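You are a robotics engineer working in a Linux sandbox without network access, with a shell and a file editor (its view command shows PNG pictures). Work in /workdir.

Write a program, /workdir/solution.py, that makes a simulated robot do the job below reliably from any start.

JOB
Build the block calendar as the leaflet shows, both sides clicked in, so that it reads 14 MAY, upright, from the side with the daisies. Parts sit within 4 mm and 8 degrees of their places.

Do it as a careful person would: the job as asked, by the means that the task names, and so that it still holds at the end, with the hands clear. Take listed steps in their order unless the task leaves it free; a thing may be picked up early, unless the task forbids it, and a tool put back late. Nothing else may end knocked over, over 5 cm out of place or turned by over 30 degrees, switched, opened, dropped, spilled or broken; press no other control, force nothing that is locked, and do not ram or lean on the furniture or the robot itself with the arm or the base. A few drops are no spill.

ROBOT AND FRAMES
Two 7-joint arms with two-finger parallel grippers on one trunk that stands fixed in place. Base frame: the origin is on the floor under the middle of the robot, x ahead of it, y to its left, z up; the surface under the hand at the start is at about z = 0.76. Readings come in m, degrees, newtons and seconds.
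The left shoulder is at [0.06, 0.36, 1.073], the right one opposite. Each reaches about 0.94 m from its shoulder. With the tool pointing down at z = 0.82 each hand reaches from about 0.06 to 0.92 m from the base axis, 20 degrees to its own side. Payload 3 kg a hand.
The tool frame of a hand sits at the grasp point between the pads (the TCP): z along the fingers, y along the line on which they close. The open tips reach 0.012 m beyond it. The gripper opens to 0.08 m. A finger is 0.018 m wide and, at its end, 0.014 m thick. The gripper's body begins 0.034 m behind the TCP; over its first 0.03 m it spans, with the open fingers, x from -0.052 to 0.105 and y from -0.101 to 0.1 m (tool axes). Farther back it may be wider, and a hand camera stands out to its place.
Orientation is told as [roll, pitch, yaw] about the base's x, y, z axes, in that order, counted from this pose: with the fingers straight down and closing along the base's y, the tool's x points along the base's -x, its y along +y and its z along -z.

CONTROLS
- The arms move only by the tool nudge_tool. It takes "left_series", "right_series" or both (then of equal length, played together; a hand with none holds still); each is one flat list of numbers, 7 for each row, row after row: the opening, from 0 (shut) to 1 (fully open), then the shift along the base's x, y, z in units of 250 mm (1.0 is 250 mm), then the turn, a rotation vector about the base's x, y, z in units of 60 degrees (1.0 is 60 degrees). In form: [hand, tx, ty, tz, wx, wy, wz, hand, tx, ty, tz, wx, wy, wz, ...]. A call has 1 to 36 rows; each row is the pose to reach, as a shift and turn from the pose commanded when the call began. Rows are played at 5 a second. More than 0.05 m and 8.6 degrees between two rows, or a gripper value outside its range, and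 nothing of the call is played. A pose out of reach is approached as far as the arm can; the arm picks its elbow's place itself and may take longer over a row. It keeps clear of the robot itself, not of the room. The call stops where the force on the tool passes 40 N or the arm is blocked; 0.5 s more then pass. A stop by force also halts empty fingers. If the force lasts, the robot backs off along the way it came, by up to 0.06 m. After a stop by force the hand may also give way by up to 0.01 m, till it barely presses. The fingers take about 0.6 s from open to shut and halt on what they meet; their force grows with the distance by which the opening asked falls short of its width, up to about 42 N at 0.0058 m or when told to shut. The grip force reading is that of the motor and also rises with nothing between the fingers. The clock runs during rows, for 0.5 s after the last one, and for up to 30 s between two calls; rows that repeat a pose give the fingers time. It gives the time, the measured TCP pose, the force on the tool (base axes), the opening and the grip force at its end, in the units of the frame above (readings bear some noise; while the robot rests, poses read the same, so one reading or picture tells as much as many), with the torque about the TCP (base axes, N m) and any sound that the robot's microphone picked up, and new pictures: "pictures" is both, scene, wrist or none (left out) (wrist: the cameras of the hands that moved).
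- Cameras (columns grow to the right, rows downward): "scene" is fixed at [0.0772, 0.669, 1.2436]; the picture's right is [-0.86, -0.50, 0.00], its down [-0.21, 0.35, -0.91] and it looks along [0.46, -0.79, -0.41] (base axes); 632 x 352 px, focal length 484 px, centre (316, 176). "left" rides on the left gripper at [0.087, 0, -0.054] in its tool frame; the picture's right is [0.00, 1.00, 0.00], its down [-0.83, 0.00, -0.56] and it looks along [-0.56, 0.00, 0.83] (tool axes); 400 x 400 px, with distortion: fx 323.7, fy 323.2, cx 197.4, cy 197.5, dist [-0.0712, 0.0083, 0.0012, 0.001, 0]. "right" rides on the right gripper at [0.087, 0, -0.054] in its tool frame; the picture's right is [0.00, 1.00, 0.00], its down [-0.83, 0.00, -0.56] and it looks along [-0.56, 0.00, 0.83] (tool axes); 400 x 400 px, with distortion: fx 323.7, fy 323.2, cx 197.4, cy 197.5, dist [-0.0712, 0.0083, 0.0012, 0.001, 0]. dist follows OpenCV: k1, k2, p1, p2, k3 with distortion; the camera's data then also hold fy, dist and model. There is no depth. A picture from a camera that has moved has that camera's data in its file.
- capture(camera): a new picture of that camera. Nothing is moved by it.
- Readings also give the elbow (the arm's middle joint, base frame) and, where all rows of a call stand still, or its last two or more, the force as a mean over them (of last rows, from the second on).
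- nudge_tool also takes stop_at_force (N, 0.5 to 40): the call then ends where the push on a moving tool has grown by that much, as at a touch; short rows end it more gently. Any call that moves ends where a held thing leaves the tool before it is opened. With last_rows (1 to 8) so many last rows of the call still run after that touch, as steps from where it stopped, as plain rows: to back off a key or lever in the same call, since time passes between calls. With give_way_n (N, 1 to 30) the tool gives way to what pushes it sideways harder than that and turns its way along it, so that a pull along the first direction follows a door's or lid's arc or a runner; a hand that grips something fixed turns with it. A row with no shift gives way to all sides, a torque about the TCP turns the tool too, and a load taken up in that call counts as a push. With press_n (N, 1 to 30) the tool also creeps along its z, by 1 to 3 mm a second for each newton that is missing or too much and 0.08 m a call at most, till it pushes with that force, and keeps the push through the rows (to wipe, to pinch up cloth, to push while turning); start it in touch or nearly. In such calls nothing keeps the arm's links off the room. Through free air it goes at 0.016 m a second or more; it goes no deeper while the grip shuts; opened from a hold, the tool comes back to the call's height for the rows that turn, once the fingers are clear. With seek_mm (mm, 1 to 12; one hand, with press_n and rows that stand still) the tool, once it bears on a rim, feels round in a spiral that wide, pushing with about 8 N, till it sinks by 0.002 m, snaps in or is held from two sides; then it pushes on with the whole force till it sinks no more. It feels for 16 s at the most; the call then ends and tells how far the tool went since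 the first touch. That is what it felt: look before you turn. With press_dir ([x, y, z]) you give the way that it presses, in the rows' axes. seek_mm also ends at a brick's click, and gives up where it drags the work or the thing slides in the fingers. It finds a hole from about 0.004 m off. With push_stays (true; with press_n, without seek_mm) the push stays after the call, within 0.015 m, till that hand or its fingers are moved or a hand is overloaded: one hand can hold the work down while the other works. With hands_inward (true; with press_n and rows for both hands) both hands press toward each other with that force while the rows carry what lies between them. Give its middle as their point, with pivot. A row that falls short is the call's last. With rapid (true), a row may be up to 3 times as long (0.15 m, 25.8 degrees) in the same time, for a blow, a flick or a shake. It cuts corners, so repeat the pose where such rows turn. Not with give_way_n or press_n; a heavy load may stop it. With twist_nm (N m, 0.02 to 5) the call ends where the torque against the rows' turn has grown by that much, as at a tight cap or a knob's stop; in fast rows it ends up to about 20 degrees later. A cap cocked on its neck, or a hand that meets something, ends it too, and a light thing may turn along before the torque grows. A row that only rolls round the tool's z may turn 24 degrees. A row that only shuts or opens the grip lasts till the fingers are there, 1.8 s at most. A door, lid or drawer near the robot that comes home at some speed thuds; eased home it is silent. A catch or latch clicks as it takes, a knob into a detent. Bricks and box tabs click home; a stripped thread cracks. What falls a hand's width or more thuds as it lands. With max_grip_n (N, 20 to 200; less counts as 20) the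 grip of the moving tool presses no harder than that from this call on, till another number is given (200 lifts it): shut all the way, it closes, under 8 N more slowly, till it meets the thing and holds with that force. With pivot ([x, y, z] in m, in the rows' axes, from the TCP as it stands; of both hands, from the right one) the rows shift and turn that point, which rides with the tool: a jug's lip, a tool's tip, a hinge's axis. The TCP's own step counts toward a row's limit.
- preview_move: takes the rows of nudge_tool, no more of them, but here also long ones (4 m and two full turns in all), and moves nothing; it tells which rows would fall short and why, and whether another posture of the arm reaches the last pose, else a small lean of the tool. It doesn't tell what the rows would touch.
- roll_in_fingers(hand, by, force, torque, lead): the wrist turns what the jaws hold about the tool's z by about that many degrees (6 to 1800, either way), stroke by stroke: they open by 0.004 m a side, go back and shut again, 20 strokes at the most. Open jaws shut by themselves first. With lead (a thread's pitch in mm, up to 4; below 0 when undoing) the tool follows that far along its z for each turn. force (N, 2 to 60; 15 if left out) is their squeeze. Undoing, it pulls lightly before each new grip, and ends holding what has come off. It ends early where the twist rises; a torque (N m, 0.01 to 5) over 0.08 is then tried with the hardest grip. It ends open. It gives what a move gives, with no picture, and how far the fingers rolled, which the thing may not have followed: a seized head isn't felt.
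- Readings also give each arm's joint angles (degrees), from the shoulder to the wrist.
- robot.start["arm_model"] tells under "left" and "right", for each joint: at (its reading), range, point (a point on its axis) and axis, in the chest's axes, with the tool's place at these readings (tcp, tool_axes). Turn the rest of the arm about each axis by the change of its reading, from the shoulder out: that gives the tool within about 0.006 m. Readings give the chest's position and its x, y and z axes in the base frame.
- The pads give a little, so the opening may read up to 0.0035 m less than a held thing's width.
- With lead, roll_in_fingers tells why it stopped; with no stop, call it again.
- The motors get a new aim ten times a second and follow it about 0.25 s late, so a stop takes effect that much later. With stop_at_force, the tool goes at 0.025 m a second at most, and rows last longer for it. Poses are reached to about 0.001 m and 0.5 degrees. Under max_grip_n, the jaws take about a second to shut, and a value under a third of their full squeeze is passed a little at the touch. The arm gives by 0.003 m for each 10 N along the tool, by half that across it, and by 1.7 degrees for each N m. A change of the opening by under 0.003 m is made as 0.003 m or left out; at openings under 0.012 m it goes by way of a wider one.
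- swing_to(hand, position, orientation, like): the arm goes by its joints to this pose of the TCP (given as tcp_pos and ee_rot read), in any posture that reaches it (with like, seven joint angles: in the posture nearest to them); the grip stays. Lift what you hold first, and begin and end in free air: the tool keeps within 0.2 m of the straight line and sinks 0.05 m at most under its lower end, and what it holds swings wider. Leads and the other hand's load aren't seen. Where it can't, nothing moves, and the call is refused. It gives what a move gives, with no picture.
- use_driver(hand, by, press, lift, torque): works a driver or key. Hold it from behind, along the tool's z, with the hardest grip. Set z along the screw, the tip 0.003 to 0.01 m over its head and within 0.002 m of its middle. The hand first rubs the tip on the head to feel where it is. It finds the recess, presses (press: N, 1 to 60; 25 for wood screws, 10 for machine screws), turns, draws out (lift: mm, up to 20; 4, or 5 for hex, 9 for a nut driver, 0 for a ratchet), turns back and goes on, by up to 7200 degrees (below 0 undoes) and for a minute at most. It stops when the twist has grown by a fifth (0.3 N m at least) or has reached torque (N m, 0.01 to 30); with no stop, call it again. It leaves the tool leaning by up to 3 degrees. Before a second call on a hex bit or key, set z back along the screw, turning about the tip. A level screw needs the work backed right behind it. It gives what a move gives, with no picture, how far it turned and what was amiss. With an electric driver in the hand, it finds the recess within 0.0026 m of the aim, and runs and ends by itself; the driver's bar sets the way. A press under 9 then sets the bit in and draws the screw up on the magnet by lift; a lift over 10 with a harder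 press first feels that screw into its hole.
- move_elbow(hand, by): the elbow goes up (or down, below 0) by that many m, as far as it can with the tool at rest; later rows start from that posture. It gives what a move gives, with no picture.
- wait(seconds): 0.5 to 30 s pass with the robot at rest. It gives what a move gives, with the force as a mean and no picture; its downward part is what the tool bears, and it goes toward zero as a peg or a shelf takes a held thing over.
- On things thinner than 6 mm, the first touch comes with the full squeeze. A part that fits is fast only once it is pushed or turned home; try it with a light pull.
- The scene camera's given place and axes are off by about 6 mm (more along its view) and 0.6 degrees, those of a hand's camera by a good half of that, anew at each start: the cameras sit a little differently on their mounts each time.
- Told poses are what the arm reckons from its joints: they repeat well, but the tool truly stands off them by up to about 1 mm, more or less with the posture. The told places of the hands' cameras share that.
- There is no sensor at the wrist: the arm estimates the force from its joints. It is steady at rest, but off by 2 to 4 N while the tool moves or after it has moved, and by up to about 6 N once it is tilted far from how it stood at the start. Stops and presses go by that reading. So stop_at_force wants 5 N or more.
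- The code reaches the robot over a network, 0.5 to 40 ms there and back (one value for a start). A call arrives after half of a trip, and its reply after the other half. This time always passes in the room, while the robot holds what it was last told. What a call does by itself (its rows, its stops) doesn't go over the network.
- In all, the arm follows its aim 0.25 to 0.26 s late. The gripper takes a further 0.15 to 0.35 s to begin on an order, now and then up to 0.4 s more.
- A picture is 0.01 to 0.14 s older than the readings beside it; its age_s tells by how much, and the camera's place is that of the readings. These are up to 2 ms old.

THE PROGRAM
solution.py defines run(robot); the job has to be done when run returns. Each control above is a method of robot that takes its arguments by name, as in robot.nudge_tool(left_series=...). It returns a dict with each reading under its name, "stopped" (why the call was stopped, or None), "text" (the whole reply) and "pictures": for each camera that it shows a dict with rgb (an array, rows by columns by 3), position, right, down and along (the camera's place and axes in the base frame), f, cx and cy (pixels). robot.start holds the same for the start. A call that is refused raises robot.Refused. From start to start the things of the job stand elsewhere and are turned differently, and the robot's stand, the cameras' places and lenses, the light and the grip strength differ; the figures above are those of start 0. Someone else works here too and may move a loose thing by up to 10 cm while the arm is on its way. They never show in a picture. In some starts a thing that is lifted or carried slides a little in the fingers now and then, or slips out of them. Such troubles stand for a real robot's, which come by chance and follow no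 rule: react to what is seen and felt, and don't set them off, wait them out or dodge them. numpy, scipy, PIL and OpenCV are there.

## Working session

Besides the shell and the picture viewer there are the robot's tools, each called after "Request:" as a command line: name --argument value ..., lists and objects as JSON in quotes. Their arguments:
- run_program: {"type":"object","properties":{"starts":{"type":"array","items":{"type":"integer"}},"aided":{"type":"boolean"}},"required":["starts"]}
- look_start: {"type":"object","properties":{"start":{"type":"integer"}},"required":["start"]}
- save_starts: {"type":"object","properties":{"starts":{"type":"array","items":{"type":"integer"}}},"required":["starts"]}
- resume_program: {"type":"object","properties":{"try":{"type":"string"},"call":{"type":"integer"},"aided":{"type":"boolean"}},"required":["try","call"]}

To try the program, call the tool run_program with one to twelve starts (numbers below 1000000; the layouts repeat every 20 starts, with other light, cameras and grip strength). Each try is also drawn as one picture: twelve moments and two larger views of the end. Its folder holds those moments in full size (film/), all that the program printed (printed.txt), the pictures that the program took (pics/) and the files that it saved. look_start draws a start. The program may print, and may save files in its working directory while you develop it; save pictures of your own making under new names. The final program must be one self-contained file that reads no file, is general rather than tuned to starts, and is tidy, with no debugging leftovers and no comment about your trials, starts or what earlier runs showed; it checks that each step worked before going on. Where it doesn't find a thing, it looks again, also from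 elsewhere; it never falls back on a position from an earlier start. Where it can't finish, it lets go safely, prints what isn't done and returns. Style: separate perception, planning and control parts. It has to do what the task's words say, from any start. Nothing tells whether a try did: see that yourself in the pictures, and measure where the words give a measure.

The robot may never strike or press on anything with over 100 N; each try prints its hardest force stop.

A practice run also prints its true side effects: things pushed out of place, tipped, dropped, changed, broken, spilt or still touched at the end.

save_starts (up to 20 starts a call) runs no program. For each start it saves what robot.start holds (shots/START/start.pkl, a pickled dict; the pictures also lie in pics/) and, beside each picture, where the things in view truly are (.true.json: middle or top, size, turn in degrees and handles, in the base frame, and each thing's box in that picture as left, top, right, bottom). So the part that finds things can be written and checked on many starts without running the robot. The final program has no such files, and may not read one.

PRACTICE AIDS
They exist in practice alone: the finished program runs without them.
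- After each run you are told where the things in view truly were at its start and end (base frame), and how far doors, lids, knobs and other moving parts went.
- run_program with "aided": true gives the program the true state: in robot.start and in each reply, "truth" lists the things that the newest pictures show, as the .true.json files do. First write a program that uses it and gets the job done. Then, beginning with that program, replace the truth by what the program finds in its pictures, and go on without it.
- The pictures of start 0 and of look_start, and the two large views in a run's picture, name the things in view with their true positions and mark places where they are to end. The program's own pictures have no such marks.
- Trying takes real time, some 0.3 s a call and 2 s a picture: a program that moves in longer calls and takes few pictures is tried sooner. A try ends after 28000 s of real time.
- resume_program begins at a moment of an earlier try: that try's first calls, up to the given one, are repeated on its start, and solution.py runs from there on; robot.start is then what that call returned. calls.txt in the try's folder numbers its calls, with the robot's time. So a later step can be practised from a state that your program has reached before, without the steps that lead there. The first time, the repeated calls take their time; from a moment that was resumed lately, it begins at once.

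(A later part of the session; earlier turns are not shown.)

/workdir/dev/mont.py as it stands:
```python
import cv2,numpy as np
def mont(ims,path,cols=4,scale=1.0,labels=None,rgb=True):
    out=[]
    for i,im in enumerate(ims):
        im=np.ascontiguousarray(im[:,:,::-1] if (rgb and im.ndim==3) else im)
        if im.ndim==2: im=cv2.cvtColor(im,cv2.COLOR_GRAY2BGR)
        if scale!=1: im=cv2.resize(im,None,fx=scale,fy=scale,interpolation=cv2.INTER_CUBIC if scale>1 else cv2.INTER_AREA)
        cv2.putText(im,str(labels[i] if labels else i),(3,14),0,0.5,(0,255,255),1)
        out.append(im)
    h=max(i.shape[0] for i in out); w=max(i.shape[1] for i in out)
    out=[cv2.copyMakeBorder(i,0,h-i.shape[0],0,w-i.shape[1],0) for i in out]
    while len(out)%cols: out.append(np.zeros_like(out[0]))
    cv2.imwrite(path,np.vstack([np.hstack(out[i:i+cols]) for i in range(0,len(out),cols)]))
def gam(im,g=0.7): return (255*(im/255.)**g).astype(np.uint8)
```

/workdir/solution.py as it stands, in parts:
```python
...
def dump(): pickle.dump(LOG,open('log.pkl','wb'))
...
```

View /workdir/dev/a.png

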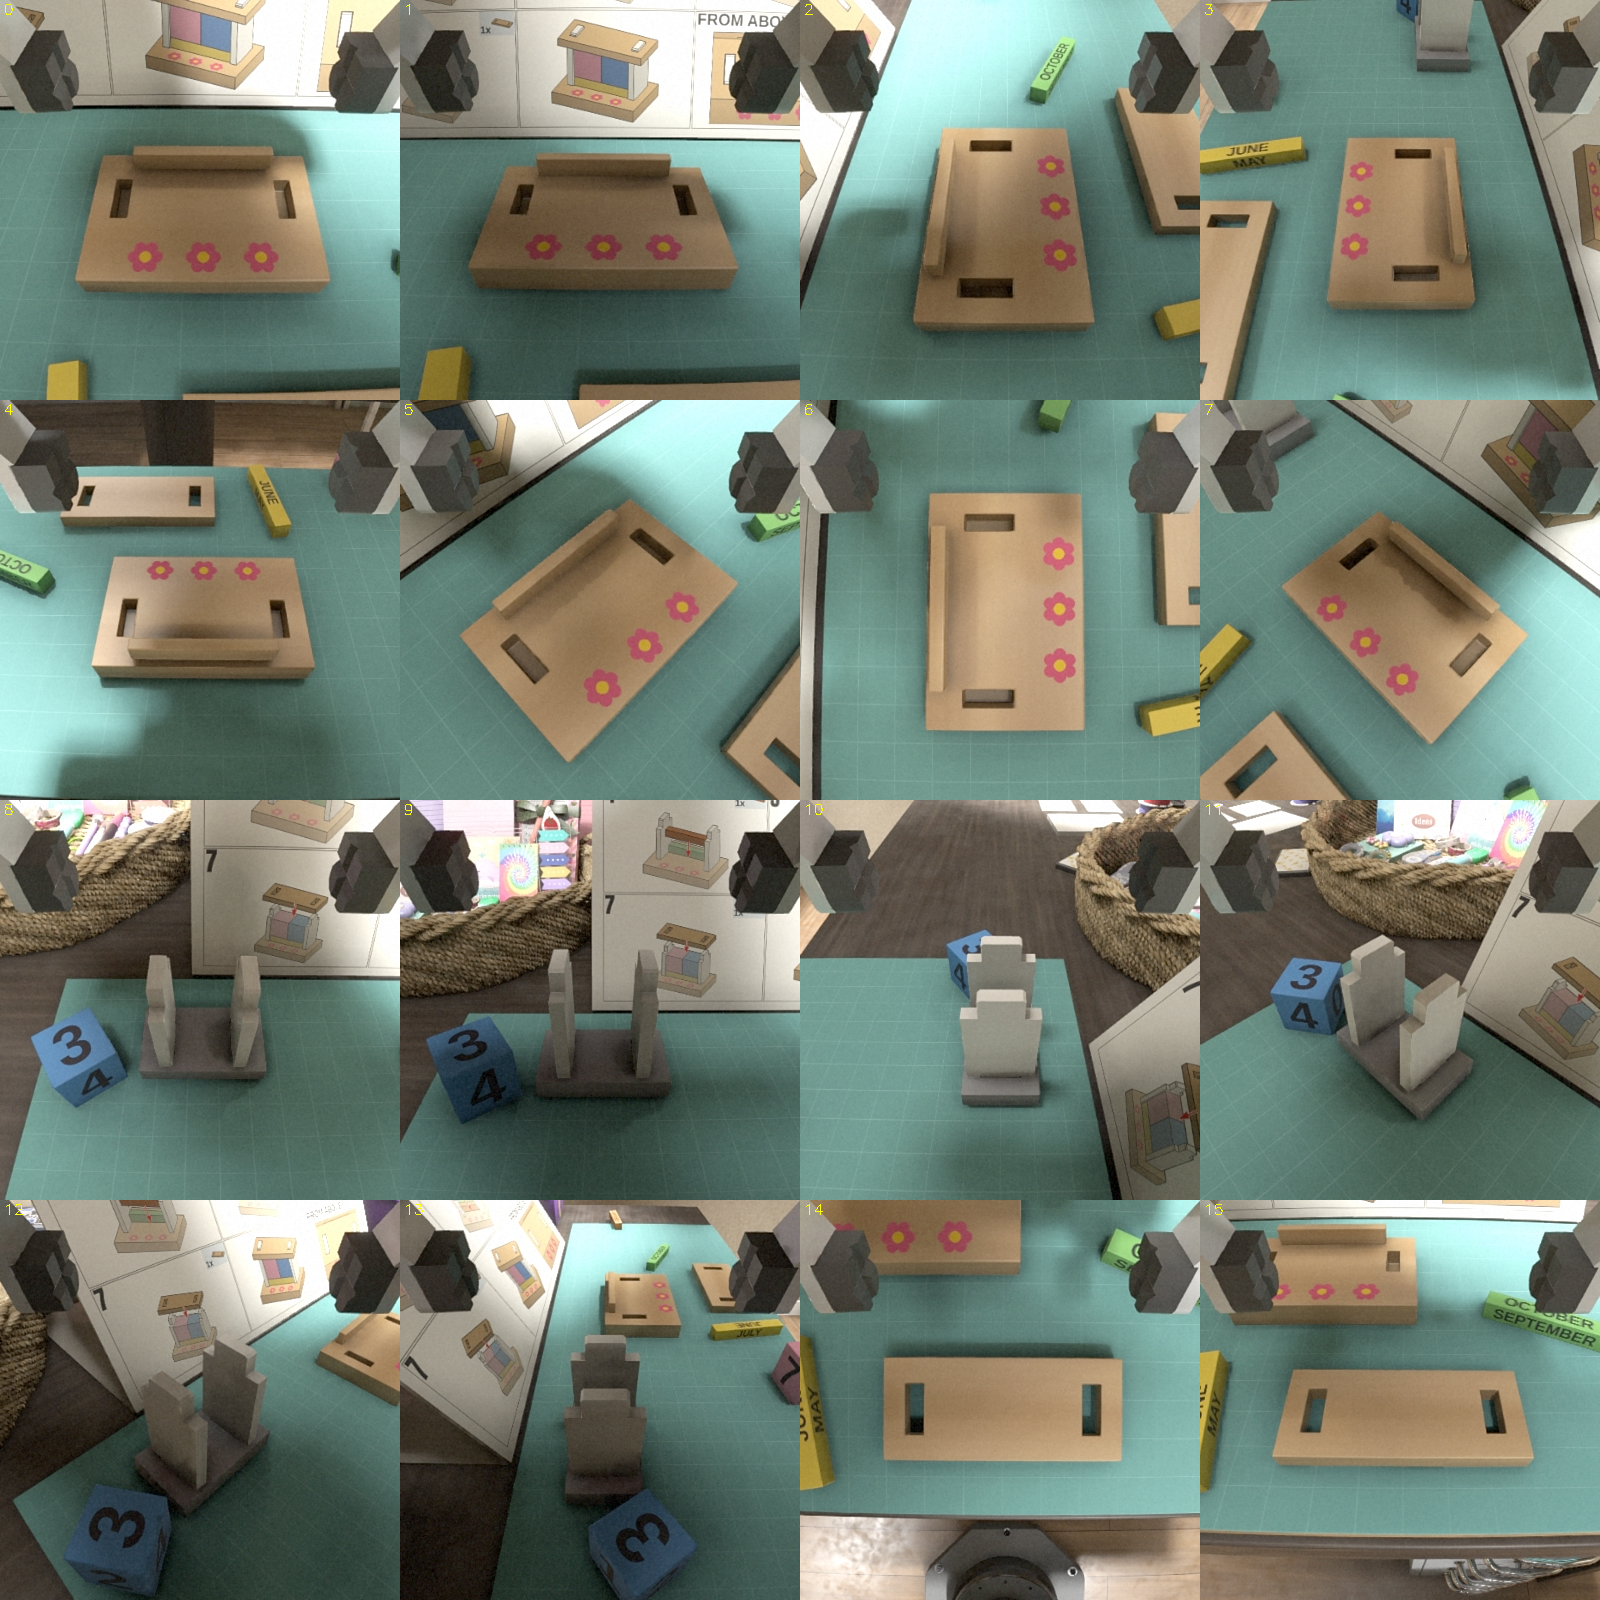

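```bash
cd /workdir/dev; cat > rect.py <<'E'
import numpy as np,cv2
def proj(pic,X):
    X=np.asarray(X,float); d=X-pic['position']
    z=d@pic['along']; x=d@pic['right']/z; y=d@pic['down']/z
    k1,k2,p1,p2,k3=pic.get('dist',np.zeros(5)); r2=x*x+y*y; k=1+k1*r2+k2*r2*r2+k3*r2**3
    xd=x*k+2*p1*x*y+p2*(r2+2*x*x); yd=y*k+p1*(r2+2*y*y)+2*p2*x*y
    return np.stack([pic['f']*xd+pic['cx'],pic.get('fy',pic['f'])*yd+pic['cy']],-1)
def rect(pic,o,u,v,w,h,s=6,grid=True):
    a,b=np.meshgrid((np.arange(w*s)+.5)/s-w/2,(np.arange(h*s)+.5)/s-h/2)
    X=np.array(o)+a[...,None]*np.array(u)/1000+b[...,None]*np.array(v)/1000
    p=proj(pic,X).astype(np.float32)
    im=cv2.remap(pic['rgb'],p[...,0],p[...,1],cv2.INTER_CUBIC)
    im=(255*(im/255.)**.7).astype(np.uint8)
    if grid:
        for i in range(-100,101,10):
            for j in range(-100,101,10):
                cv2.circle(im,(int((i+w/2)*s),int((j+h/2)*s)),1 if i or j else 3,(0,0,255),-1)
    return im
E
python3 - <<'E'
import pickle,glob
from mont import *; from rect import *
L=pickle.load(open(glob.glob('../runs/005*/log.pkl')[0],'rb'))
a=rect(L[6]['pic'],[.677,.06,.782],[0,-1,0],[-1,0,0],130,90,5)
b=rect(L[14]['pic'],[.57,.01,.776],[0,-1,0],[-1,0,0],130,90,5)
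c=rect(L[10]['pic'],[.715,.233,.809],[1,0,0],[0,0,-1],60,90,5)
d=rect(L[9]['pic'],[.694,.26,.809],[0,-1,0],[0,0,-1],70,90,5)
mont([a,b,np.hstack([c,d]),np.hstack([gam(L[i]['pic']['rgb'][::-1,::-1][90:310,120:280]) for i in (18,19,20,21)])],'a.png',cols=2)
E
```

```text
(no output)
```

View /workdir/dev/a.png

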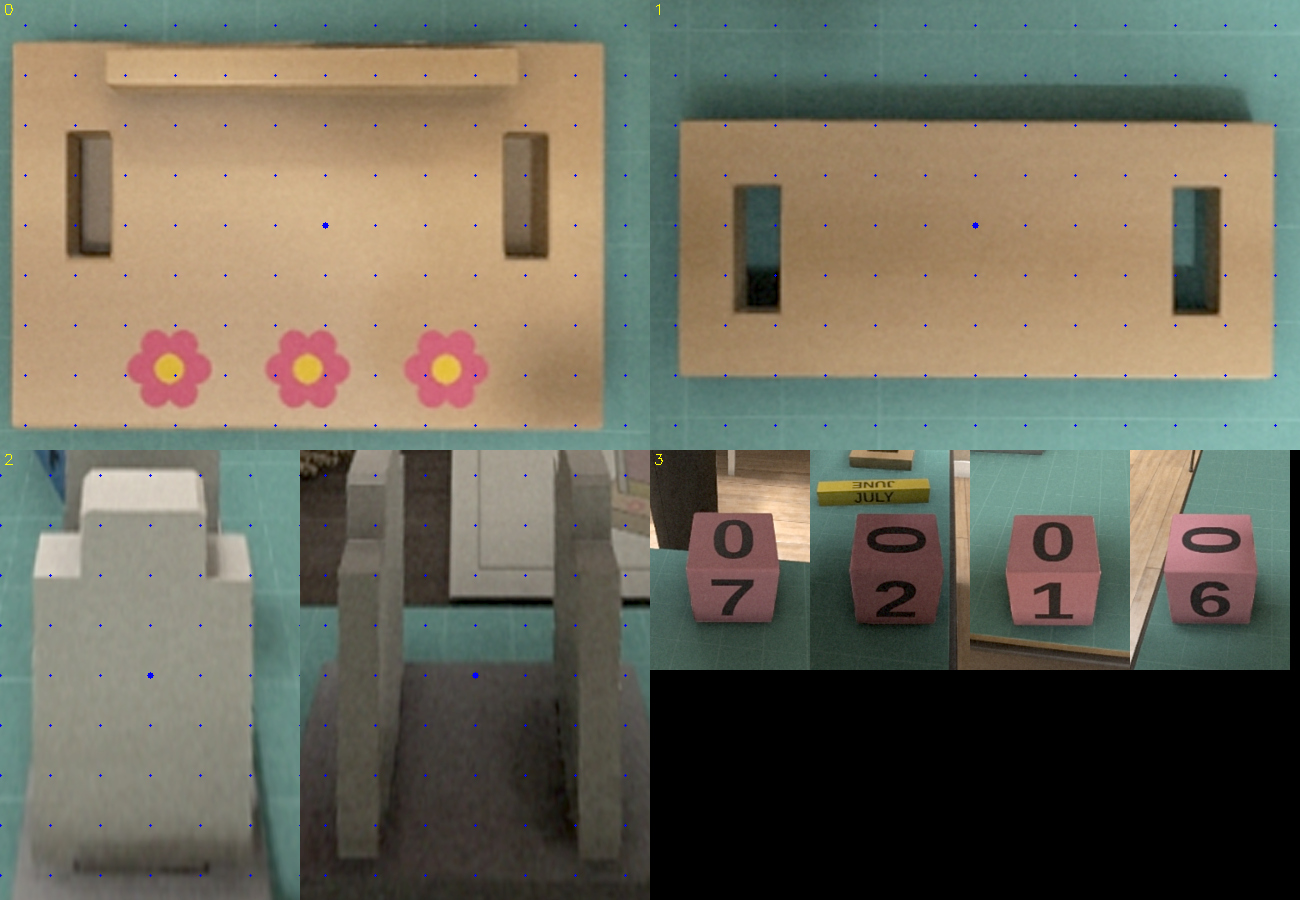

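```bash
mkdir -p /workdir/src; cd /workdir/src; cat > 00_head.py <<'E'
"""Builds the block calendar so that it reads 14 MAY from the side with the daisies.

Geometry    poses, the parts' shapes and their places in the calendar
Perception  finds the parts by colour and fits their edges in the hand cameras' pictures
Planning    chooses hands, grasps, viewpoints and paths that are in reach and clear
Control     moves the arms, grips and presses
Job         the leaflet's steps in order, each one checked before the next

Lengths are in metres and angles in degrees. A pose is a 4 x 4 matrix in the base frame.
"""
import itertools

import cv2
import numpy as np
from scipy.spatial.transform import Rotation

MM = 0.001
EX, EY, EZ = np.eye(3)
E
cat > 10_geom.py <<'E'


# ======================================================================================
# Geometry
# ======================================================================================

def pose(position=(0, 0, 0), rotation=None):
    result = np.eye(4)
    result[:3, 3] = position
    if rotation is not None:
        result[:3, :3] = rotation
    return result


def turn(axis, degrees):
    """The rotation matrix for an angle about a unit axis."""
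    return cv2.Rodrigues(np.asarray(axis, float) * np.radians(degrees))[0]


def inverse(frame):
    back = frame[:3, :3].T
    return pose(-back @ frame[:3, 3], back)


def apply(frame, points):
    return np.asarray(points) @ frame[:3, :3].T + frame[:3, 3]


def shifted(frame, shift):
    return pose(frame[:3, 3] + shift, frame[:3, :3])


def twisted(frame, twist):
    """The frame shifted by twist[:3] and turned about its origin by twist[3:] (radians)."""
    return pose(frame[:3, 3] + twist[:3], cv2.Rodrigues(np.array(twist[3:]))[0] @ frame[:3, :3])


def twist_between(start, end):
    spin = Rotation.from_matrix(end[:3, :3] @ start[:3, :3].T).as_rotvec()
    return np.concatenate([end[:3, 3] - start[:3, 3], spin])


def distance_and_angle(start, end):
    twist = twist_between(start, end)
    return np.linalg.norm(twist[:3]), np.degrees(np.linalg.norm(twist[3:]))


def heading(vector):
    return np.degrees(np.arctan2(vector[1], vector[0]))


def unit(vector):
    return vector / np.linalg.norm(vector)


def box_corners(low, high):
    return np.array(list(itertools.product(*zip(low, high))), float)


def prism_edges(outline, axis, low, high):
    """The edges of an outline that is drawn out from low to high along an axis."""
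    ends = [np.insert(np.array(outline, float), axis, level, axis=1) for level in (low, high)]
    rims = [(end[i - 1], end[i]) for end in ends for i in range(len(outline))]
    return rims + list(zip(*ends))


def rectangle(x0, x1, y0, y1):
    return [(x0, y0), (x1, y0), (x1, y1), (x0, y1)]
E
cd ../dev; cat > fit0.py <<'E'
exec(open('../src/00_head.py').read()); exec(open('../src/10_geom.py').read())
import pickle,glob
from scipy.optimize import least_squares
from mont import *
def cam_of(pic): return pose(pic['position'],np.column_stack([pic['right'],pic['down'],pic['along']]))
def ortho(T):
    u,_,v=np.linalg.svd(T[:3,:3]); return pose(T[:3,3],u@v)
def project(pic,C,X):
    d=(X-C[:3,3])@C[:3,:3]; x=d[...,0]/d[...,2]; y=d[...,1]/d[...,2]
    k1,k2,p1,p2,k3=pic['dist']; r2=x*x+y*y; k=1+k1*r2+k2*r2*r2
    return np.stack([pic['f']*(x*k+2*p1*x*y+p2*(r2+2*x*x))+pic['cx'],pic['fy']*(y*k+p1*(r2+2*y*y)+2*p2*x*y)+pic['cy']],-1)
def slotted(W,D,H,sx,sy,sw,sl,depth):
    e=prism_edges(rectangle(-W/2,W/2,-D/2,D/2),2,0,H); b=[]
    for s in(-1,1): e+=prism_edges(rectangle(s*sx-sw/2,s*sx+sw/2,sy-sl/2,sy+sl/2),2,H-depth,H)
    b=[[(-W/2,-D/2,0),(W/2,sy-sl/2,H)],[(-W/2,sy+sl/2,0),(W/2,D/2,H)],[(-sx+sw/2,-D/2,0),(sx-sw/2,D/2,H)],[(-W/2,-D/2,0),(-sx-sw/2,D/2,H)],[(sx+sw/2,-D/2,0),(W/2,D/2,H)]]
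    return e,b
def shapes(p):
    S={}
    e,b=slotted(p['pW'],p['pD'],p['pH'],p['sx'],p['sy'],p['sw'],p['sl'],p['sd'])
    e+=prism_edges(rectangle(-p['rW']/2,p['rW']/2,p['r0'],p['r1']),2,p['pH'],p['rH']); b+=[[(-p['rW']/2,p['r0'],0),(p['rW']/2,p['r1'],p['rH'])]]
    S['plinth']=(e,b)
    S['roof']=slotted(p['fW'],p['fD'],p['fH'],p['fx'],p['fy'],p['fw'],p['fl'],p['fH'])
    w,t,h,H,c=p['Sw']/2,p['St']/2,p['Sh'],p['SH'],p['Sc']; k=p['Sk']/2
    e=prism_edges([(-w,0),(w,0),(w,h),(t,h),(t,H-c),(t-c,H),(c-t,H),(-t,H-c),(-t,h),(-w,h)],0,-k,k)
    S['side1']=S['side2']=(e,[[(-k,-w,0),(k,w,h)],[(-k,-t,0),(k,t,H-c)],[(-k,c-t,0),(k,t-c,H)]])
    S['rack']=(prism_edges(rectangle(-p['kW']/2,p['kW']/2,-p['kD']/2,p['kD']/2),2,0,p['kH']),[[(-p['kW']/2,-p['kD']/2,0),(p['kW']/2,p['kD']/2,p['kH'])]])
    a=p['cu']/2
    S['pink']=(prism_edges(rectangle(-a,a,-a,a),2,0,2*a),[[(-a,-a,0),(a,a,2*a)]])
    return {k:(np.array(e)*MM,np.array(b,float)*MM) for k,(e,b) in S.items()}
P0=dict(pW=116,pD=76,pH=16,sx=43,sy=8,sw=8.6,sl=24.6,sd=11,rW=76,r0=27,r1=33,rH=28,fW=116,fD=50,fH=10,fx=43,fy=0,fw=9.2,fl=25.2,Sw=42,St=24,Sh=54,SH=67,Sc=1.5,Sk=8,kW=72,kD=44,kH=14,cu=38)
def visible(X,eye,world):
    ok=np.ones(len(X),bool)
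    for T,b in world:
        Ti=inverse(T); x=apply(Ti,X); e=apply(Ti,eye); d=e-x
        lo=b[:,0]+.00005; hi=b[:,1]-.00005
        with np.errstate(all='ignore'):
            t0=(lo[None]-x[:,None])/d[:,None]; t1=(hi[None]-x[:,None])/d[:,None]
        tn=np.minimum(t0,t1).max(2); tf=np.maximum(t0,t1).min(2)
        ok&=~((tn<tf)&(tf>0)&(tn<1)).any(1)
    return ok
def measure(pic,C,T,edges,world,R):
    img=pic['rgb'].astype(np.float32)
    idx=[];fr=[];hl=[]
    for i,(a,b) in enumerate(edges):
        L=np.linalg.norm(np.diff(project(pic,C,apply(T,[a,b])),axis=0))
        if L<8: continue
        n=max(1,int(round((L-4)/14))); m=2/L
        for j in range(n): idx.append(i); fr.append(m+(1-2*m)*(j+.5)/n); hl.append((1-2*m)/n/2)
    idx=np.array(idx);fr=np.array(fr);hl=np.array(hl)
    f=fr[:,None]+hl[:,None]*np.linspace(-.9,.9,9)
    X=apply(T,edges[idx,0][:,None]*(1-f[...,None])+edges[idx,1][:,None]*f[...,None])
    ok=visible(X.reshape(-1,3),C[:3,3],world).reshape(-1,9).all(1)
    u=project(pic,C,X); ok&=((u>8)&(u<392)).all((1,2))&~((u[:,4,1]>280)&(abs(u[:,4,0]-197)>115))
    idx,fr,u=idx[ok],fr[ok],u[ok]
    t=u[:,-1]-u[:,0]; t/=np.linalg.norm(t,axis=1)[:,None]; n=np.stack([-t[:,1],t[:,0]],1)
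    s=np.arange(-R-1,R+1.01,.5)
    g=(u[:,:,None]+n[:,None,None]*s[:,None]).astype(np.float32)
    pr=cv2.remap(img,g[...,0].reshape(-1,len(s)),g[...,1].reshape(-1,len(s)),cv2.INTER_CUBIC).reshape(len(u),9,len(s),3).mean(1)
    D=np.linalg.norm(pr[:,2:]-pr[:,:-2],axis=2); s=s[1:-1]
    return idx,fr,u[:,4],n,s,D
def peaks(s,D,sig):
    pk=(D[:,1:-1]>D[:,:-2])&(D[:,1:-1]>=D[:,2:])&(D[:,1:-1]>4)
    sc=np.where(pk,np.sqrt(D[:,1:-1])*np.exp(-.5*(s[1:-1]/sig)**2),0); j=sc.argmax(1)+1; i=np.arange(len(D))
    a,b,c=D[i,j-1],D[i,j],D[i,j+1]
    return s[j]+.5*.5*(a-c)/(a-2*b+c-1e-9),sc.max(1)>0,b
if __name__=='__main__':
    L=pickle.load(open(glob.glob('../runs/005*/log.pkl')[0],'rb'))
    Rz=lambda a:turn(EZ,a)
    T0={'plinth':pose([.677,.06,.766],Rz(-90)),'roof':pose([.57,.01,.766],Rz(-90)),'side1':pose([.715,.283,.78],Rz(-90)),'side2':pose([.715,.237,.78],Rz(-90)),'rack':pose([.715,.26,.766],Rz(-90)),'pink':pose([.543,.192,.766],Rz(-83))}
    names=list(T0); keys=list(P0)
    use={'plinth':['plinth'],'sides':['side1','side2','rack'],'roof':['roof'],'pink':['pink']}
    nv=len(L); x=np.zeros(6+6*nv+4*len(names)+len(keys))
    def unpack(x):
        M=twisted(np.eye(4),x[:6]*1e-3)
        Cs=[twisted(ortho(cam_of(l['pic']))@M,x[6+6*i:12+6*i]*1e-3) for i,l in enumerate(L)]
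        o=6+6*nv; Ts={n:twisted(T0[n],np.r_[x[o+4*i:o+4*i+3],0,0,x[o+4*i+3]]*1e-3) for i,n in enumerate(names)}
        o+=4*len(names); p={k:P0[k]+x[o+i] for i,k in enumerate(keys)}
        return Cs,Ts,p
    for it,(R,sig) in enumerate([(14,10),(10,5),(6,2.5),(4,1.5),(3,1),(3,1)]):
        Cs,Ts,p=unpack(x); S=shapes(p); world=[(Ts[n],S[n][1]) for n in names]; obs=[]
        for i,l in enumerate(L):
            if it<2 and l['tag'] not in('plinth','roof'): continue
            for n in use[l['tag']]:
                idx,fr,u,nn,s,D=measure(l['pic'],Cs[i],Ts[n],S[n][0],world,R)
                off,ok,st=peaks(s,D,sig); obs.append((i,n,idx[ok],fr[ok],(u+nn*off[:,None])[ok],nn[ok],np.minimum(1,st[ok]/15)))
        def res(x):
            Cs,Ts,p=unpack(x); S=shapes(p); r=[]
            for i,n,idx,fr,u,nn,w in obs:
                e=S[n][0]; X=apply(Ts[n],e[idx,0]*(1-fr[:,None])+e[idx,1]*fr[:,None])
                d=((project(L[i]['pic'],Cs[i],X)-u)*nn).sum(1); c=sig*.4
                r.append(w*d/np.sqrt(1+(d/c)**2)/.6)
            v=x[6:6+6*nv].reshape(-1,6); o=6+6*nv+4*len(names)
            dp=np.array([.02 if (it<3 or k in('pW','pD','fW','fD')) else 2 for k in keys])
            return np.concatenate(r+[x[:6]/5,(v[:,:3]/.2).ravel(),(v[:,3:]/1).ravel(),x[6+6*nv:o]/10,x[o:]/dp])
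        x=least_squares(res,x,max_nfev=8).x
        print(it,np.round(x[:6],2))
    Cs,Ts,p=unpack(x); print({k:round(float(v),2) for k,v in p.items()})
    for n in names: print(n,np.round(Ts[n][:3,3]*1000,2),round(heading(Ts[n][:3,0]),2))
    v=x[6:6+6*nv].reshape(-1,6); print(v.std(0).round(2)); print(np.round(v[:8],2))
    S=shapes(p); world=[(Ts[n],S[n][1]) for n in names]; ims=[]
    for i in (0,6,9,10,11,15):
        l=L[i]; im=cv2.resize(gam(l['pic']['rgb']),None,fx=2,fy=2,interpolation=cv2.INTER_CUBIC)
        for n in use[l['tag']]:
            for a,b in S[n][0]:
                X=apply(Ts[n],a+np.linspace(0,1,12)[:,None]*(b-a)); X=X[visible(X,Cs[i][:3,3],world)]
                for u in project(l['pic'],Cs[i],X): cv2.circle(im,tuple(np.round((u+.5)*2-.5).astype(int)),1,(255,0,0),-1)
        ims.append(im[::-1,::-1][170:680,150:660])
    mont(ims,'a.png',cols=3)
E
time python3 fit0.py
```

```text
0 [ 0.49  5.51 -0.89  6.1   1.21 -0.98]
1 [ 0.82  5.61 -1.06  5.94 -0.03 -0.03]
2 [ 0.65  3.78  1.2  -0.5  -0.27  0.42]
3 [ 0.4   3.25  3.03 -0.08 -0.04 -2.01]
4 [ 0.32  3.19  3.43  0.17  0.32 -2.46]
5 [ 0.33  3.17  3.42 -0.02  0.25 -2.38]
{'pW': 116.0, 'pD': 76.0, 'pH': 15.15, 'sx': 42.91, 'sy': 7.97, 'sw': 9.05, 'sl': 24.98, 'sd': 10.15, 'rW': 74.77, 'r0': 27.5, 'r1': 33.96, 'rH': 27.03, 'fW': 116.0, 'fD': 50.0, 'fH': 9.23, 'fx': 42.94, 'fy': -0.04, 'fw': 9.44, 'fl': 25.26, 'Sw': 41.92, 'St': 24.01, 'Sh': 54.48, 'SH': 67.52, 'Sc': 1.34, 'Sk': 7.98, 'kW': 71.87, 'kD': 44.44, 'kH': 13.72, 'cu': 37.52}
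plinth [675.13  60.01 766.69] -90.07
roof [568.33  10.05 766.71] -90.15
side1 [713.47 282.56 779.96] -90.11
side2 [713.37 236.42 780.01] -90.14
rack [715.01 259.53 765.75] -89.86
pink [541.15 192.05 766.43] -82.95
[0.08 0.07 0.11 0.31 0.36 0.23]
[[ 0.04 -0.02  0.19 -0.09 -0.54  0.01]
 [ 0.04  0.01  0.06 -0.12 -0.09  0.13]
 [-0.13 -0.01 -0.26  0.76  0.41 -0.11]
 [ 0.09 -0.11  0.11 -0.1  -0.37 -0.22]
 [ 0.16 -0.05 -0.07 -0.22 -0.54  0.13]
 [-0.12  0.17 -0.13  0.84  0.47 -0.14]
 [-0.08 -0.07  0.11 -0.2   0.38 -0.38]
 [ 0.    0.09 -0.01  0.29 -0.12  0.3 ]]
real	0m23.975s
user	0m29.228s
sys	0m0.174s
```

View /workdir/dev/a.png

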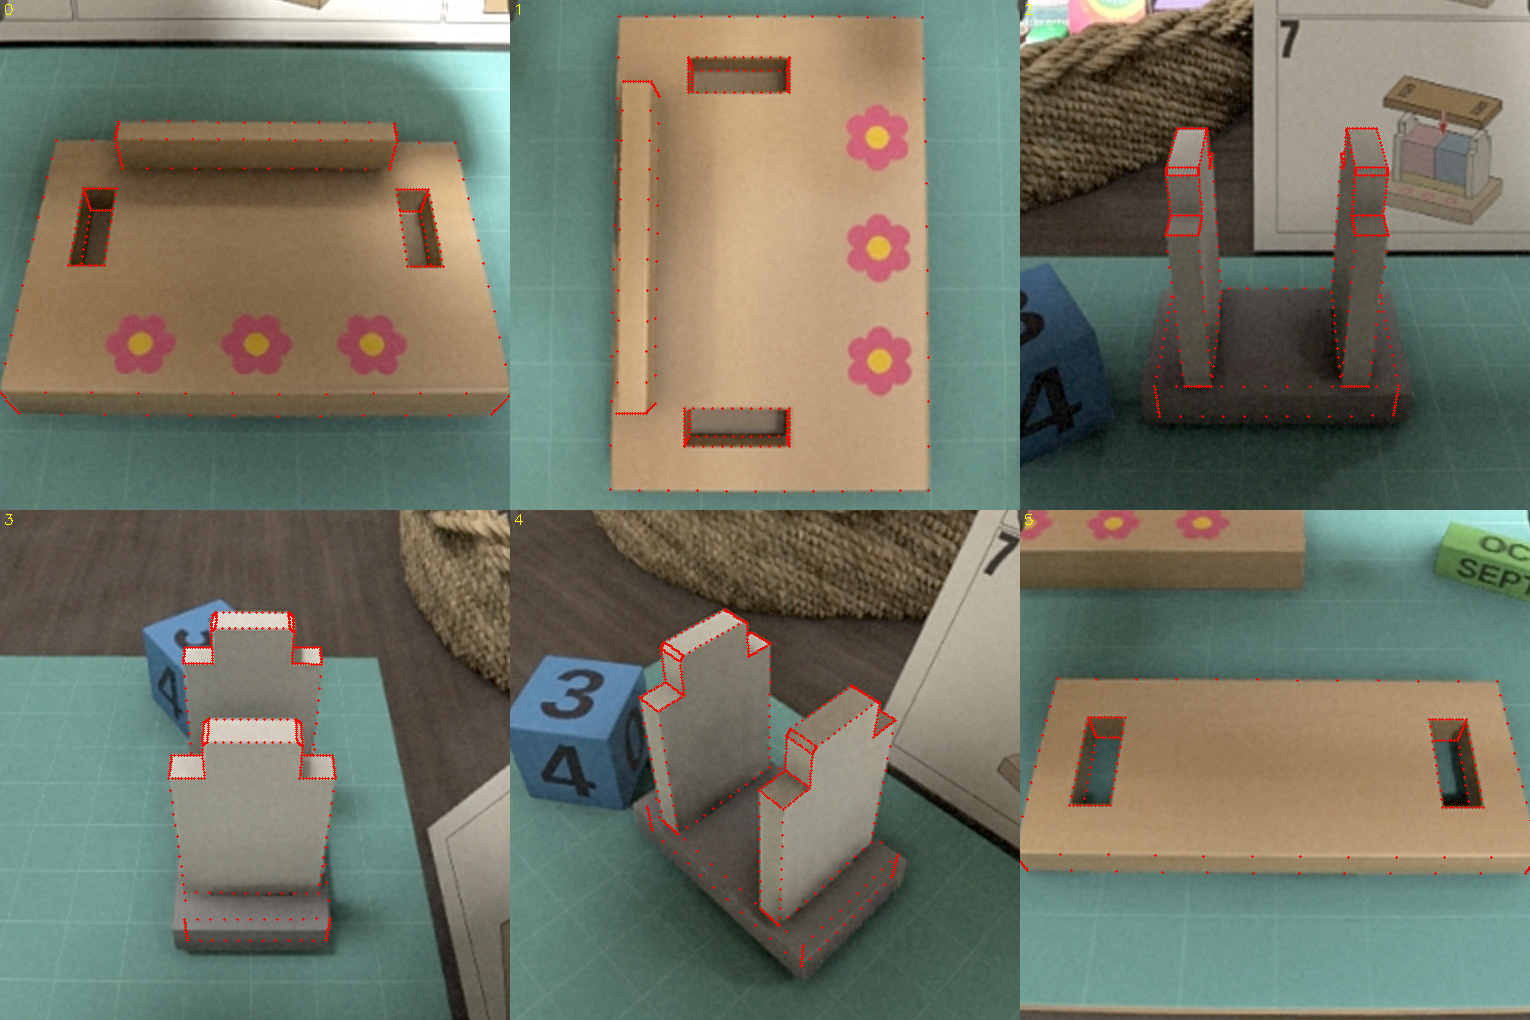

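```bash
cd /workdir; cat > dev/base2.py <<'E'
import pickle
R0=np.diag([-1.,1,-1])
CAMP=np.array([0.087,0,-0.054])
def rpy2R(rpy): return Rotation.from_euler('xyz',rpy,degrees=True).as_matrix()@R0
def R2rpy(R): return Rotation.from_matrix(R@R0.T).as_euler('xyz',degrees=True)
LOG=[]
class A:
    def __init__(s,robot,name): s.robot,s.name,s.r,s.o=robot,name,robot.start,1.0
    def T(s): return pose(s.r[s.name+'_tcp_pos'],rpy2R(s.r[s.name+'_ee_rot']))
    def show(s,tag):
        r=s.r;n=s.name
        print(tag,r['t'],r[n+'_tcp_pos'],r[n+'_ee_rot'],'F',r[n+'_force'],'M',r[n+'_moment'],'gap',r[n+'_finger_gap'],r[n+'_grasp_force'],r['stopped'],{k:v for k,v in r.items() if not k.startswith(('left_','right_','chest')) and k not in('t','text','stopped','pictures','truth')})
    def rows(s,rows,**k):
        s.r=s.robot.nudge_tool(**{s.name+'_series':[float(v) for r in rows for v in r]},**k); return s.r
    def go(s,p,rpy=None,step=.04,**k):
        T=s.T(); G=pose(p,T[:3,:3] if rpy is None else rpy2R(rpy)); tw=twist_between(T,G)
        n=int(max(1,np.ceil(np.linalg.norm(tw[:3])/step),np.ceil(np.degrees(np.linalg.norm(tw[3:]))/8)))
        return s.rows([np.r_[s.o,tw[:3]*i/n/.25,np.degrees(tw[3:])*i/n/60] for i in range(1,n+1)],**k)
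    def by(s,d,**k): return s.go(s.T()[:3,3]+d,**k)
    def grip(s,w,**k):
        s.o=w/.08; return s.rows([np.r_[s.o,np.zeros(6)]],**k)
    def snap(s,tag):
        c=s.robot.capture(camera=s.name); r=s.r;h=s.name
        LOG.append(dict(tag=tag,hand=h,pic=c['pictures'][h],truth=c.get('truth'),tcp=r[h+'_tcp_pos'],rot=r[h+'_ee_rot'],q=r[h+'_joint angles'],gap=r[h+'_finger_gap'],other={k:v for k,v in r.items() if k not in('pictures','truth','text')}))
        pickle.dump(LOG,open('log.pkl','wb')); return c
E
cat src/00_head.py src/10_geom.py dev/base2.py > solution.py; cat >> solution.py <<'E'
def run(robot):
    L,R=A(robot,'left'),A(robot,'right')
    # hand shape
    L.go([.5,.15,1.0],[0,0,0]); R.go([.5,-.25,1.0],[0,0,0]); R.go([.5,-.25,1.0],[0,0,90]); R.go([.5,-.12,1.13],[56,0,90] if 0 else [0,-56,90]); R.show('R')
    L.r=R.r; R.snap('hand0')
    L.go([.5,.15,1.0],[0,0,-90]); R.r=L.r; R.snap('hand90')
    L.go([.5,.15,1.0],[0,0,-170]); L.go([.5,.15,1.0],[0,0,-180]); R.r=L.r; R.snap('hand180')
    L.go([.5,.15,1.0],[0,0,-90]); L.go([.5,.15,1.0],[0,0,0])
    pv=robot.preview_move(left_series=[1,1.5,-1,0,0,0,0]); print(pv)
    pv=robot.preview_move(left_series=[1,0.2,0,0,0,0,0, 1,0.2,0,0,0,0,2.5]); print(pv)
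    R.go([.45,-.3,1.05],[0,0,90]); R.go([.45,-.35,1.05],[0,0,0])
    # side
    L.grip(.03)
    L.go([.7135,.2365,.89],[0,0,0]); L.go([.7135,.2365,.89],[0,0,0]);L.show('over'); L.snap('over')
    L.by([0,0,-.064],step=.02); L.show('down'); L.snap('down')
    L.grip(0); L.show('grip'); L.snap('grip')
    L.by([0,0,.03],step=.01); L.show('lift'); L.snap('lift')
    L.go([.6,.15,.92]);
    R.go([.6,-.2,1.0],[0,0,90]); R.go([.6,.02,.97],[0,-50,90]); R.snap('side'); R.go([.55,-.3,1.05],[0,0,90])
    L.go([.6831,.017,.87],[0,0,0]);L.go([.6831,.017,.85],[0,0,0]);L.go([.6831,.017,.842],[0,0,0]); L.show('hover'); L.snap('hover')
    for i in range(14):
        L.by([0,0,-.0015]); L.show('push')
        if abs(L.r['left_force'][2])>30: break
    L.snap('in'); print(L.r['text'])
E
```

```text
(no output)
```

Request:
run_program --starts '[19]' --aided true

```text
start 19: the program ran to its end; ended at 55 s after 50 calls; force stops 0; side effects: cal side1 is still touched; picture: runs/006_start19/film.png
truly, at the start (base frame, m): green month bar middle [0.638, -0.077, 0.772], turned -113.0 degrees; orange month bar middle [0.696, -0.249, 0.772], turned -83.0 degrees; yellow month bar middle [0.568, 0.11, 0.772], turned 10.0 degrees; pink date cube middle [0.543, 0.192, 0.785], turned -83.0 degrees; blue date cube middle [0.697, 0.335, 0.785], turned -55.0 degrees; calendar roof middle [0.57, 0.01, 0.771], turned -90.0 degrees; calendar side middle [0.715, 0.283, 0.809], turned -90.0 degrees; calendar side middle [0.715, 0.237, 0.809], turned -90.0 degrees; calendar plinth middle [0.677, 0.06, 0.78], turned -90.0 degrees; teal work board middle [0.645, 0.06, 0.77], turned -90.0 degrees
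truly, at the end (base frame, m): green month bar middle [0.638, -0.077, 0.772], turned -113.0 degrees; orange month bar middle [0.696, -0.249, 0.772], turned -83.0 degrees; yellow month bar middle [0.568, 0.11, 0.772], turned 10.0 degrees; pink date cube middle [0.543, 0.192, 0.785], turned -83.0 degrees; blue date cube middle [0.697, 0.335, 0.785], turned -55.0 degrees; calendar roof middle [0.57, 0.01, 0.771], turned -90.0 degrees; calendar side middle [0.715, 0.283, 0.809], turned -90.0 degrees; calendar side middle [0.686, 0.017, 0.812], turned -90.0 degrees; calendar plinth middle [0.677, 0.06, 0.78], turned -90.0 degrees; teal work board middle [0.645, 0.06, 0.77], turned -90.0 degrees; calendar leaflet middle [0.876, 0.059, 0.893], turned -90.0 degrees; top right drawer cabinet drawer middle [0.688, -0.15, 0.537], slid to 0.0 (shut 0.0, open 0.315); box lid middle [0.87, -0.31, 0.857], turned -90.0 degrees; gift box middle [0.87, -0.31, 0.808], turned -90.0 degrees; embosser lever middle [1.04, -0.21, 0.822], turned to -22.0 degrees (shut -22.0, open 2.0); label maker middle [1.12, -0.021, 0.78], turned -90.0 degrees
truly, parts that move: lemon print bag clip lever turns from 0 (shut) to 20 (open) degrees: -0 at the start, -0 to -0 on the way, -0 at the end; biscuit clip lever turns from 0 (shut) to 16 (open) degrees: -0 at the start, -0 to -0 on the way, -0 at the end; grey floral bag clip lever turns from 0 (shut) to 20 (open) degrees: -0 at the start, -0 to -0 on the way, -0 at the end; correction tape supply reel turns from 0 (shut) to 360 (open) degrees: -0 at the start, -0 to -0 on the way, -0 at the end; top right drawer cabinet drawer slides from 0 (shut) to 315 (open) mm: 0 at the start, 0 to 0 on the way, 0 at the end; embosser lever turns from -22 (shut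) to 2 (open) degrees: -22 at the start, -22 to -22 on the way, -22 at the end
6, -0.1, 5.9] M [0.14, -0.07, -0.16] gap 0.008 35.4 None {"left joints allow a turn about the tool's z of": [260.0, -110.0]}
push 48.9 [0.6838, 0.0169, 0.8367] [0.3, -0.1, 0.0] F [-3.3, 0.2, 7.8] M [0.15, -0.05, -0.16] gap 0.008 34.9 None {"left joints allow a turn about the tool's z of": [260.0, -110.0]}
push 49.6 [0.6832, 0.0172, 0.8316] [0.3, 0.0, 0.0] F [-1.6, -1.2, 1.7] M [0.06, -0.12, -0.09] gap 0.008 34.8 None {"left joints allow a turn about the tool's z of": [260.0, -110.0]}
push 50.4 [0.6836, 0.0174, 0.83] [0.3, 0.0, 0.0] F [-1.2, -1.1, 1.1] M [0.15, -0.1, -0.09] gap 0.008 35.0 None {"left joints allow a turn about the tool's z of": [260.0, -110.0]}
push 51.0 [0.6837, 0.0173, 0.8297] [0.3, 0.0, 0.0] F [-1.6, -0.7, 3.7] M [0.15, -0.05, -0.05] gap 0.008 35.2 None {"left joints allow a turn about the tool's z of": [260.0, -110.0]}
push 51.8 [0.6837, 0.0172, 0.8296] [0.3, 0.0, 0.0] F [-2.2, -0.4, 5.5] M [0.16, -0.03, -0.06] gap 0.008 34.8 None {"left joints allow a turn about the tool's z of": [260.0, -110.0]}
push 52.5 [0.6838, 0.0171, 0.8295] [0.3, 0.0, 0.0] F [-3.4, 0.2, 9.0] M [0.19, 0.02, -0.05] gap 0.008 35.0 None {"left joints allow a turn about the tool's z of": [260.0, -110.0]}
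push 53.2 [0.684, 0.0169, 0.8295] [0.3, 0.0, 0.0] F [-4.0, 0.6, 10.8] M [0.21, 0.05, -0.05] gap 0.008 34.8 None {"left joints allow a turn about the tool's z of": [260.0, -110.0]}
push 53.9 [0.6837, 0.0164, 0.8296] [0.3, -0.2, 0.0] F [-3.2, 0.3, 14.0] M [0.21, 0.01, -0.02] gap 0.008 35.0 None {"left joints allow a turn about the tool's z of": [260.0, -110.0]}
push 54.6 [0.6838, 0.0162, 0.8296] [0.3, -0.2, 0.0] F [-3.6, 0.7, 15.3] M [0.23, 0.02, -0.02] gap 0.008 34.9 None {"left joints allow a turn about the tool's z of": [260.0, -110.0]}
t: 54.6
left_tcp_pos: [0.6838, 0.0162, 0.8296]
left_ee_rot: [0.3, -0.2, 0.0]
left_force: [-3.6, 0.7, 15.3]
left_moment: [0.23, 0.02, -0.02]
left_finger_gap: 0.008
left_grasp_force: 34.9
left_joint angles: [19.5, 46.7, 11.7, 86.0, -11.8, 48.5, 35.4]
left_elbow: [0.324, 0.249, 1.2311]
right_tcp_pos: [0.5491, -0.2992, 1.05]
right_ee_rot: [0.2, 0.2, 90.1]
right_force: [1.0, -0.1, -0.2]
right_moment: [-0.05, 0.13, -0.06]
right_finger_gap: 0.08
right_grasp_force: 0.1
right_joint angles: [-3.3, -7.9, 10.1, 130.7, 1.4, 57.3, -84.1]
right_elbow: [0.098, -0.3479, 1.397]
left joints allow a turn about the tool's z of: [260.0, -110.0]
chest position: [-0.0004, -0.0001, 1.073]
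chest axes: [[1.0, 0.0, 0.0004], [0.0, 1.0, 0.0], [-0.0004, 0.0, 1.0]]
```

```bash
cd /workdir/dev; cat ../runs/006*/printed.txt | cut -c1-700 | head -24; python3 - <<'E'
import pickle,glob
from mont import *
L=pickle.load(open(glob.glob('../runs/006*/log.pkl')[0],'rb'))
mont([gam(l['pic']['rgb'][::-1,::-1]) for l in L if l['tag'] not in('down','lift')],'a.png',cols=4,labels=[l['tag'] for l in L if l['tag'] not in('down','lift')])
E
```

```text
R 8.0 [0.4998, -0.12, 1.1305] [0.2, -55.9, 89.9] F [2.5, -2.0, -4.4] M [0.41, 0.0, 0.25] gap 0.08 0.0 None {"right joints allow a turn about the tool's z of": [230.0, -100.0]}
{'stopped': None, 'text': 'left hand would fall short: row 1 (row 1: the arm is stretched; short by 0.141 m and 0.0 degrees; no clear posture reaches the last pose from here)', 'left hand would fall short': 'row 1 (row 1: the arm is stretched; short by 0.141 m and 0.0 degrees; no clear posture reaches the last pose from here)', 'truth': [{'name': 'green month bar', 'centre': [0.638, -0.077, 0.772], 'size': [0.076, 0.012, 0.012], 'yaw': -113.0, 'tilt': 0, 'foot_top_z': [0.766, 0.778]}, {'name': 'orange month bar', 'centre': [0.696, -0.249, 0.772], 'size': [0.076, 0.012, 0.012], 'yaw': -83.0, 'tilt': 0, 'foot_top_z': [0.766, 0.778]}, {'name': 'yellow month bar', 'centre': [0.568, 0.11, 0.772],
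{'stopped': None, 'text': 'left hand would fall short: row 2 (row 2: joint 2, 7 at its end (1 is at the shoulder); short by 0.001 m and 6.0 degrees; another posture of the arm reaches the last pose)', 'left hand would fall short': 'row 2 (row 2: joint 2, 7 at its end (1 is at the shoulder); short by 0.001 m and 6.0 degrees; another posture of the arm reaches the last pose)', 'truth': [{'name': 'green month bar', 'centre': [0.638, -0.077, 0.772], 'size': [0.076, 0.012, 0.012], 'yaw': -113.0, 'tilt': 0, 'foot_top_z': [0.766, 0.778]}, {'name': 'orange month bar', 'centre': [0.696, -0.249, 0.772], 'size': [0.076, 0.012, 0.012], 'yaw': -83.0, 'tilt': 0, 'foot_top_z': [0.766, 0.778]}, {'name': 'ye
over 29.4 [0.7132, 0.2368, 0.8904] [0.0, -0.5, -0.1] F [-1.5, -0.2, 0.4] M [0.12, -0.19, -0.09] gap 0.0297 0.1 None {"left joints allow a turn about the tool's z of": [250.0, -140.0]}
down 30.8 [0.7129, 0.2363, 0.8268] [0.0, -0.5, -0.1] F [-0.8, 0.6, 0.1] M [-0.05, -0.02, -0.11] gap 0.0297 0.0 None {"left joints allow a turn about the tool's z of": [250.0, -140.0]}
grip 31.9 [0.7128, 0.2365, 0.8266] [0.0, -0.5, -0.1] F [-0.9, 0.6, 0.2] M [-0.1, -0.07, -0.15] gap 0.008 35.4 None {"left joints allow a turn about the tool's z of": [250.0, -140.0]}
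lift 33.2 [0.7132, 0.2373, 0.8566] [0.0, -0.5, -0.1] F [-0.6, -0.3, -1.5] M [0.15, -0.09, 0.04] gap 0.008 34.9 None {"left joints allow a turn about the tool's z of": [250.0, -140.0]}
hover 44.7 [0.6839, 0.017, 0.8424] [0.3, 0.0, 0.0] F [-1.2, -0.6, 0.7] M [0.19, -0.15, 0.01] gap 0.008 35.1 None {"left joints allow a turn about the tool's z of": [260.0, -110.0]}
push 45.4 [0.6837, 0.017, 0.8408] [0.3, 0.0, 0.0] F [-1.4, -0.5, 1.2] M [0.13, -0.22, -0.02] gap 0.008 34.5 None {"left joints allow a turn about the tool's z of": [260.0, -110.0]}
push 46.1 [0.6836, 0.017, 0.8398] [0.3, 0.0, 0.0] F [-1.5, -0.7, 1.6] M [0.17, -0.23, 0.01] gap 0.008 34.7 None {"left joints allow a turn about the tool's z of": [260.0, -110.0]}
push 46.8 [0.6837, 0.0171, 0.8372] [0.3, 0.0, 0.0] F [-1.3, -0.7, 1.9] M [0.1, -0.07, -0.12] gap 0.008 34.5 None {"left joints allow a turn about the tool's z of": [260.0, -110.0]}
push 47.5 [0.6837, 0.017, 0.8368] [0.3, 0.0, 0.0] F [-1.8, -0.6, 3.2] M [0.13, -0.07, -0.17] gap 0.008 34.8 None {"left joints allow a turn about the tool's z of": [260.0, -110.0]}
push 48.2 [0.6838, 0.0169, 0.8368] [0.3, 0.0, 0.0] F [-2.6, -0.1, 5.9] M [0.14, -0.07, -0.16] gap 0.008 35.4 None {"left joints allow a turn about the tool's z of": [260.0, -110.0]}
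push 48.9 [0.6838, 0.0169, 0.8367] [0.3, -0.1, 0.0] F [-3.3, 0.2, 7.8] M [0.15, -0.05, -0.16] gap 0.008 34.9 None {"left joints allow a turn about the tool's z of": [260.0, -110.0]}
push 49.6 [0.6832, 0.0172, 0.8316] [0.3, 0.0, 0.0] F [-1.6, -1.2, 1.7] M [0.06, -0.12, -0.09] gap 0.008 34.8 None {"left joints allow a turn about the tool's z of": [260.0, -110.0]}
push 50.4 [0.6836, 0.0174, 0.83] [0.3, 0.0, 0.0] F [-1.2, -1.1, 1.1] M [0.15, -0.1, -0.09] gap 0.008 35.0 None {"left joints allow a turn about the tool's z of": [260.0, -110.0]}
push 51.0 [0.6837, 0.0173, 0.8297] [0.3, 0.0, 0.0] F [-1.6, -0.7, 3.7] M [0.15, -0.05, -0.05] gap 0.008 35.2 None {"left joints allow a turn about the tool's z of": [260.0, -110.0]}
push 51.8 [0.6837, 0.0172, 0.8296] [0.3, 0.0, 0.0] F [-2.2, -0.4, 5.5] M [0.16, -0.03, -0.06] gap 0.008 34.8 None {"left joints allow a turn about the tool's z of": [260.0, -110.0]}
push 52.5 [0.6838, 0.0171, 0.8295] [0.3, 0.0, 0.0] F [-3.4, 0.2, 9.0] M [0.19, 0.02, -0.05] gap 0.008 35.0 None {"left joints allow a turn about the tool's z of": [260.0, -110.0]}
push 53.2 [0.684, 0.0169, 0.8295] [0.3, 0.0, 0.0] F [-4.0, 0.6, 10.8] M [0.21, 0.05, -0.05] gap 0.008 34.8 None {"left joints allow a turn about the tool's z of": [260.0, -110.0]}
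push 53.9 [0.6837, 0.0164, 0.8296] [0.3, -0.2, 0.0] F [-3.2, 0.3, 14.0] M [0.21, 0.01, -0.02] gap 0.008 35.0 None {"left joints allow a turn about the tool's z of": [260.0, -110.0]}
push 54.6 [0.6838, 0.0162, 0.8296] [0.3, -0.2, 0.0] F [-3.6, 0.7, 15.3] M [0.23, 0.02, -0.02] gap 0.008 34.9 None {"left joints allow a turn about the tool's z of": [260.0, -110.0]}
t: 54.6
left_tcp_pos: [0.6838, 0.0162, 0.8296]
```

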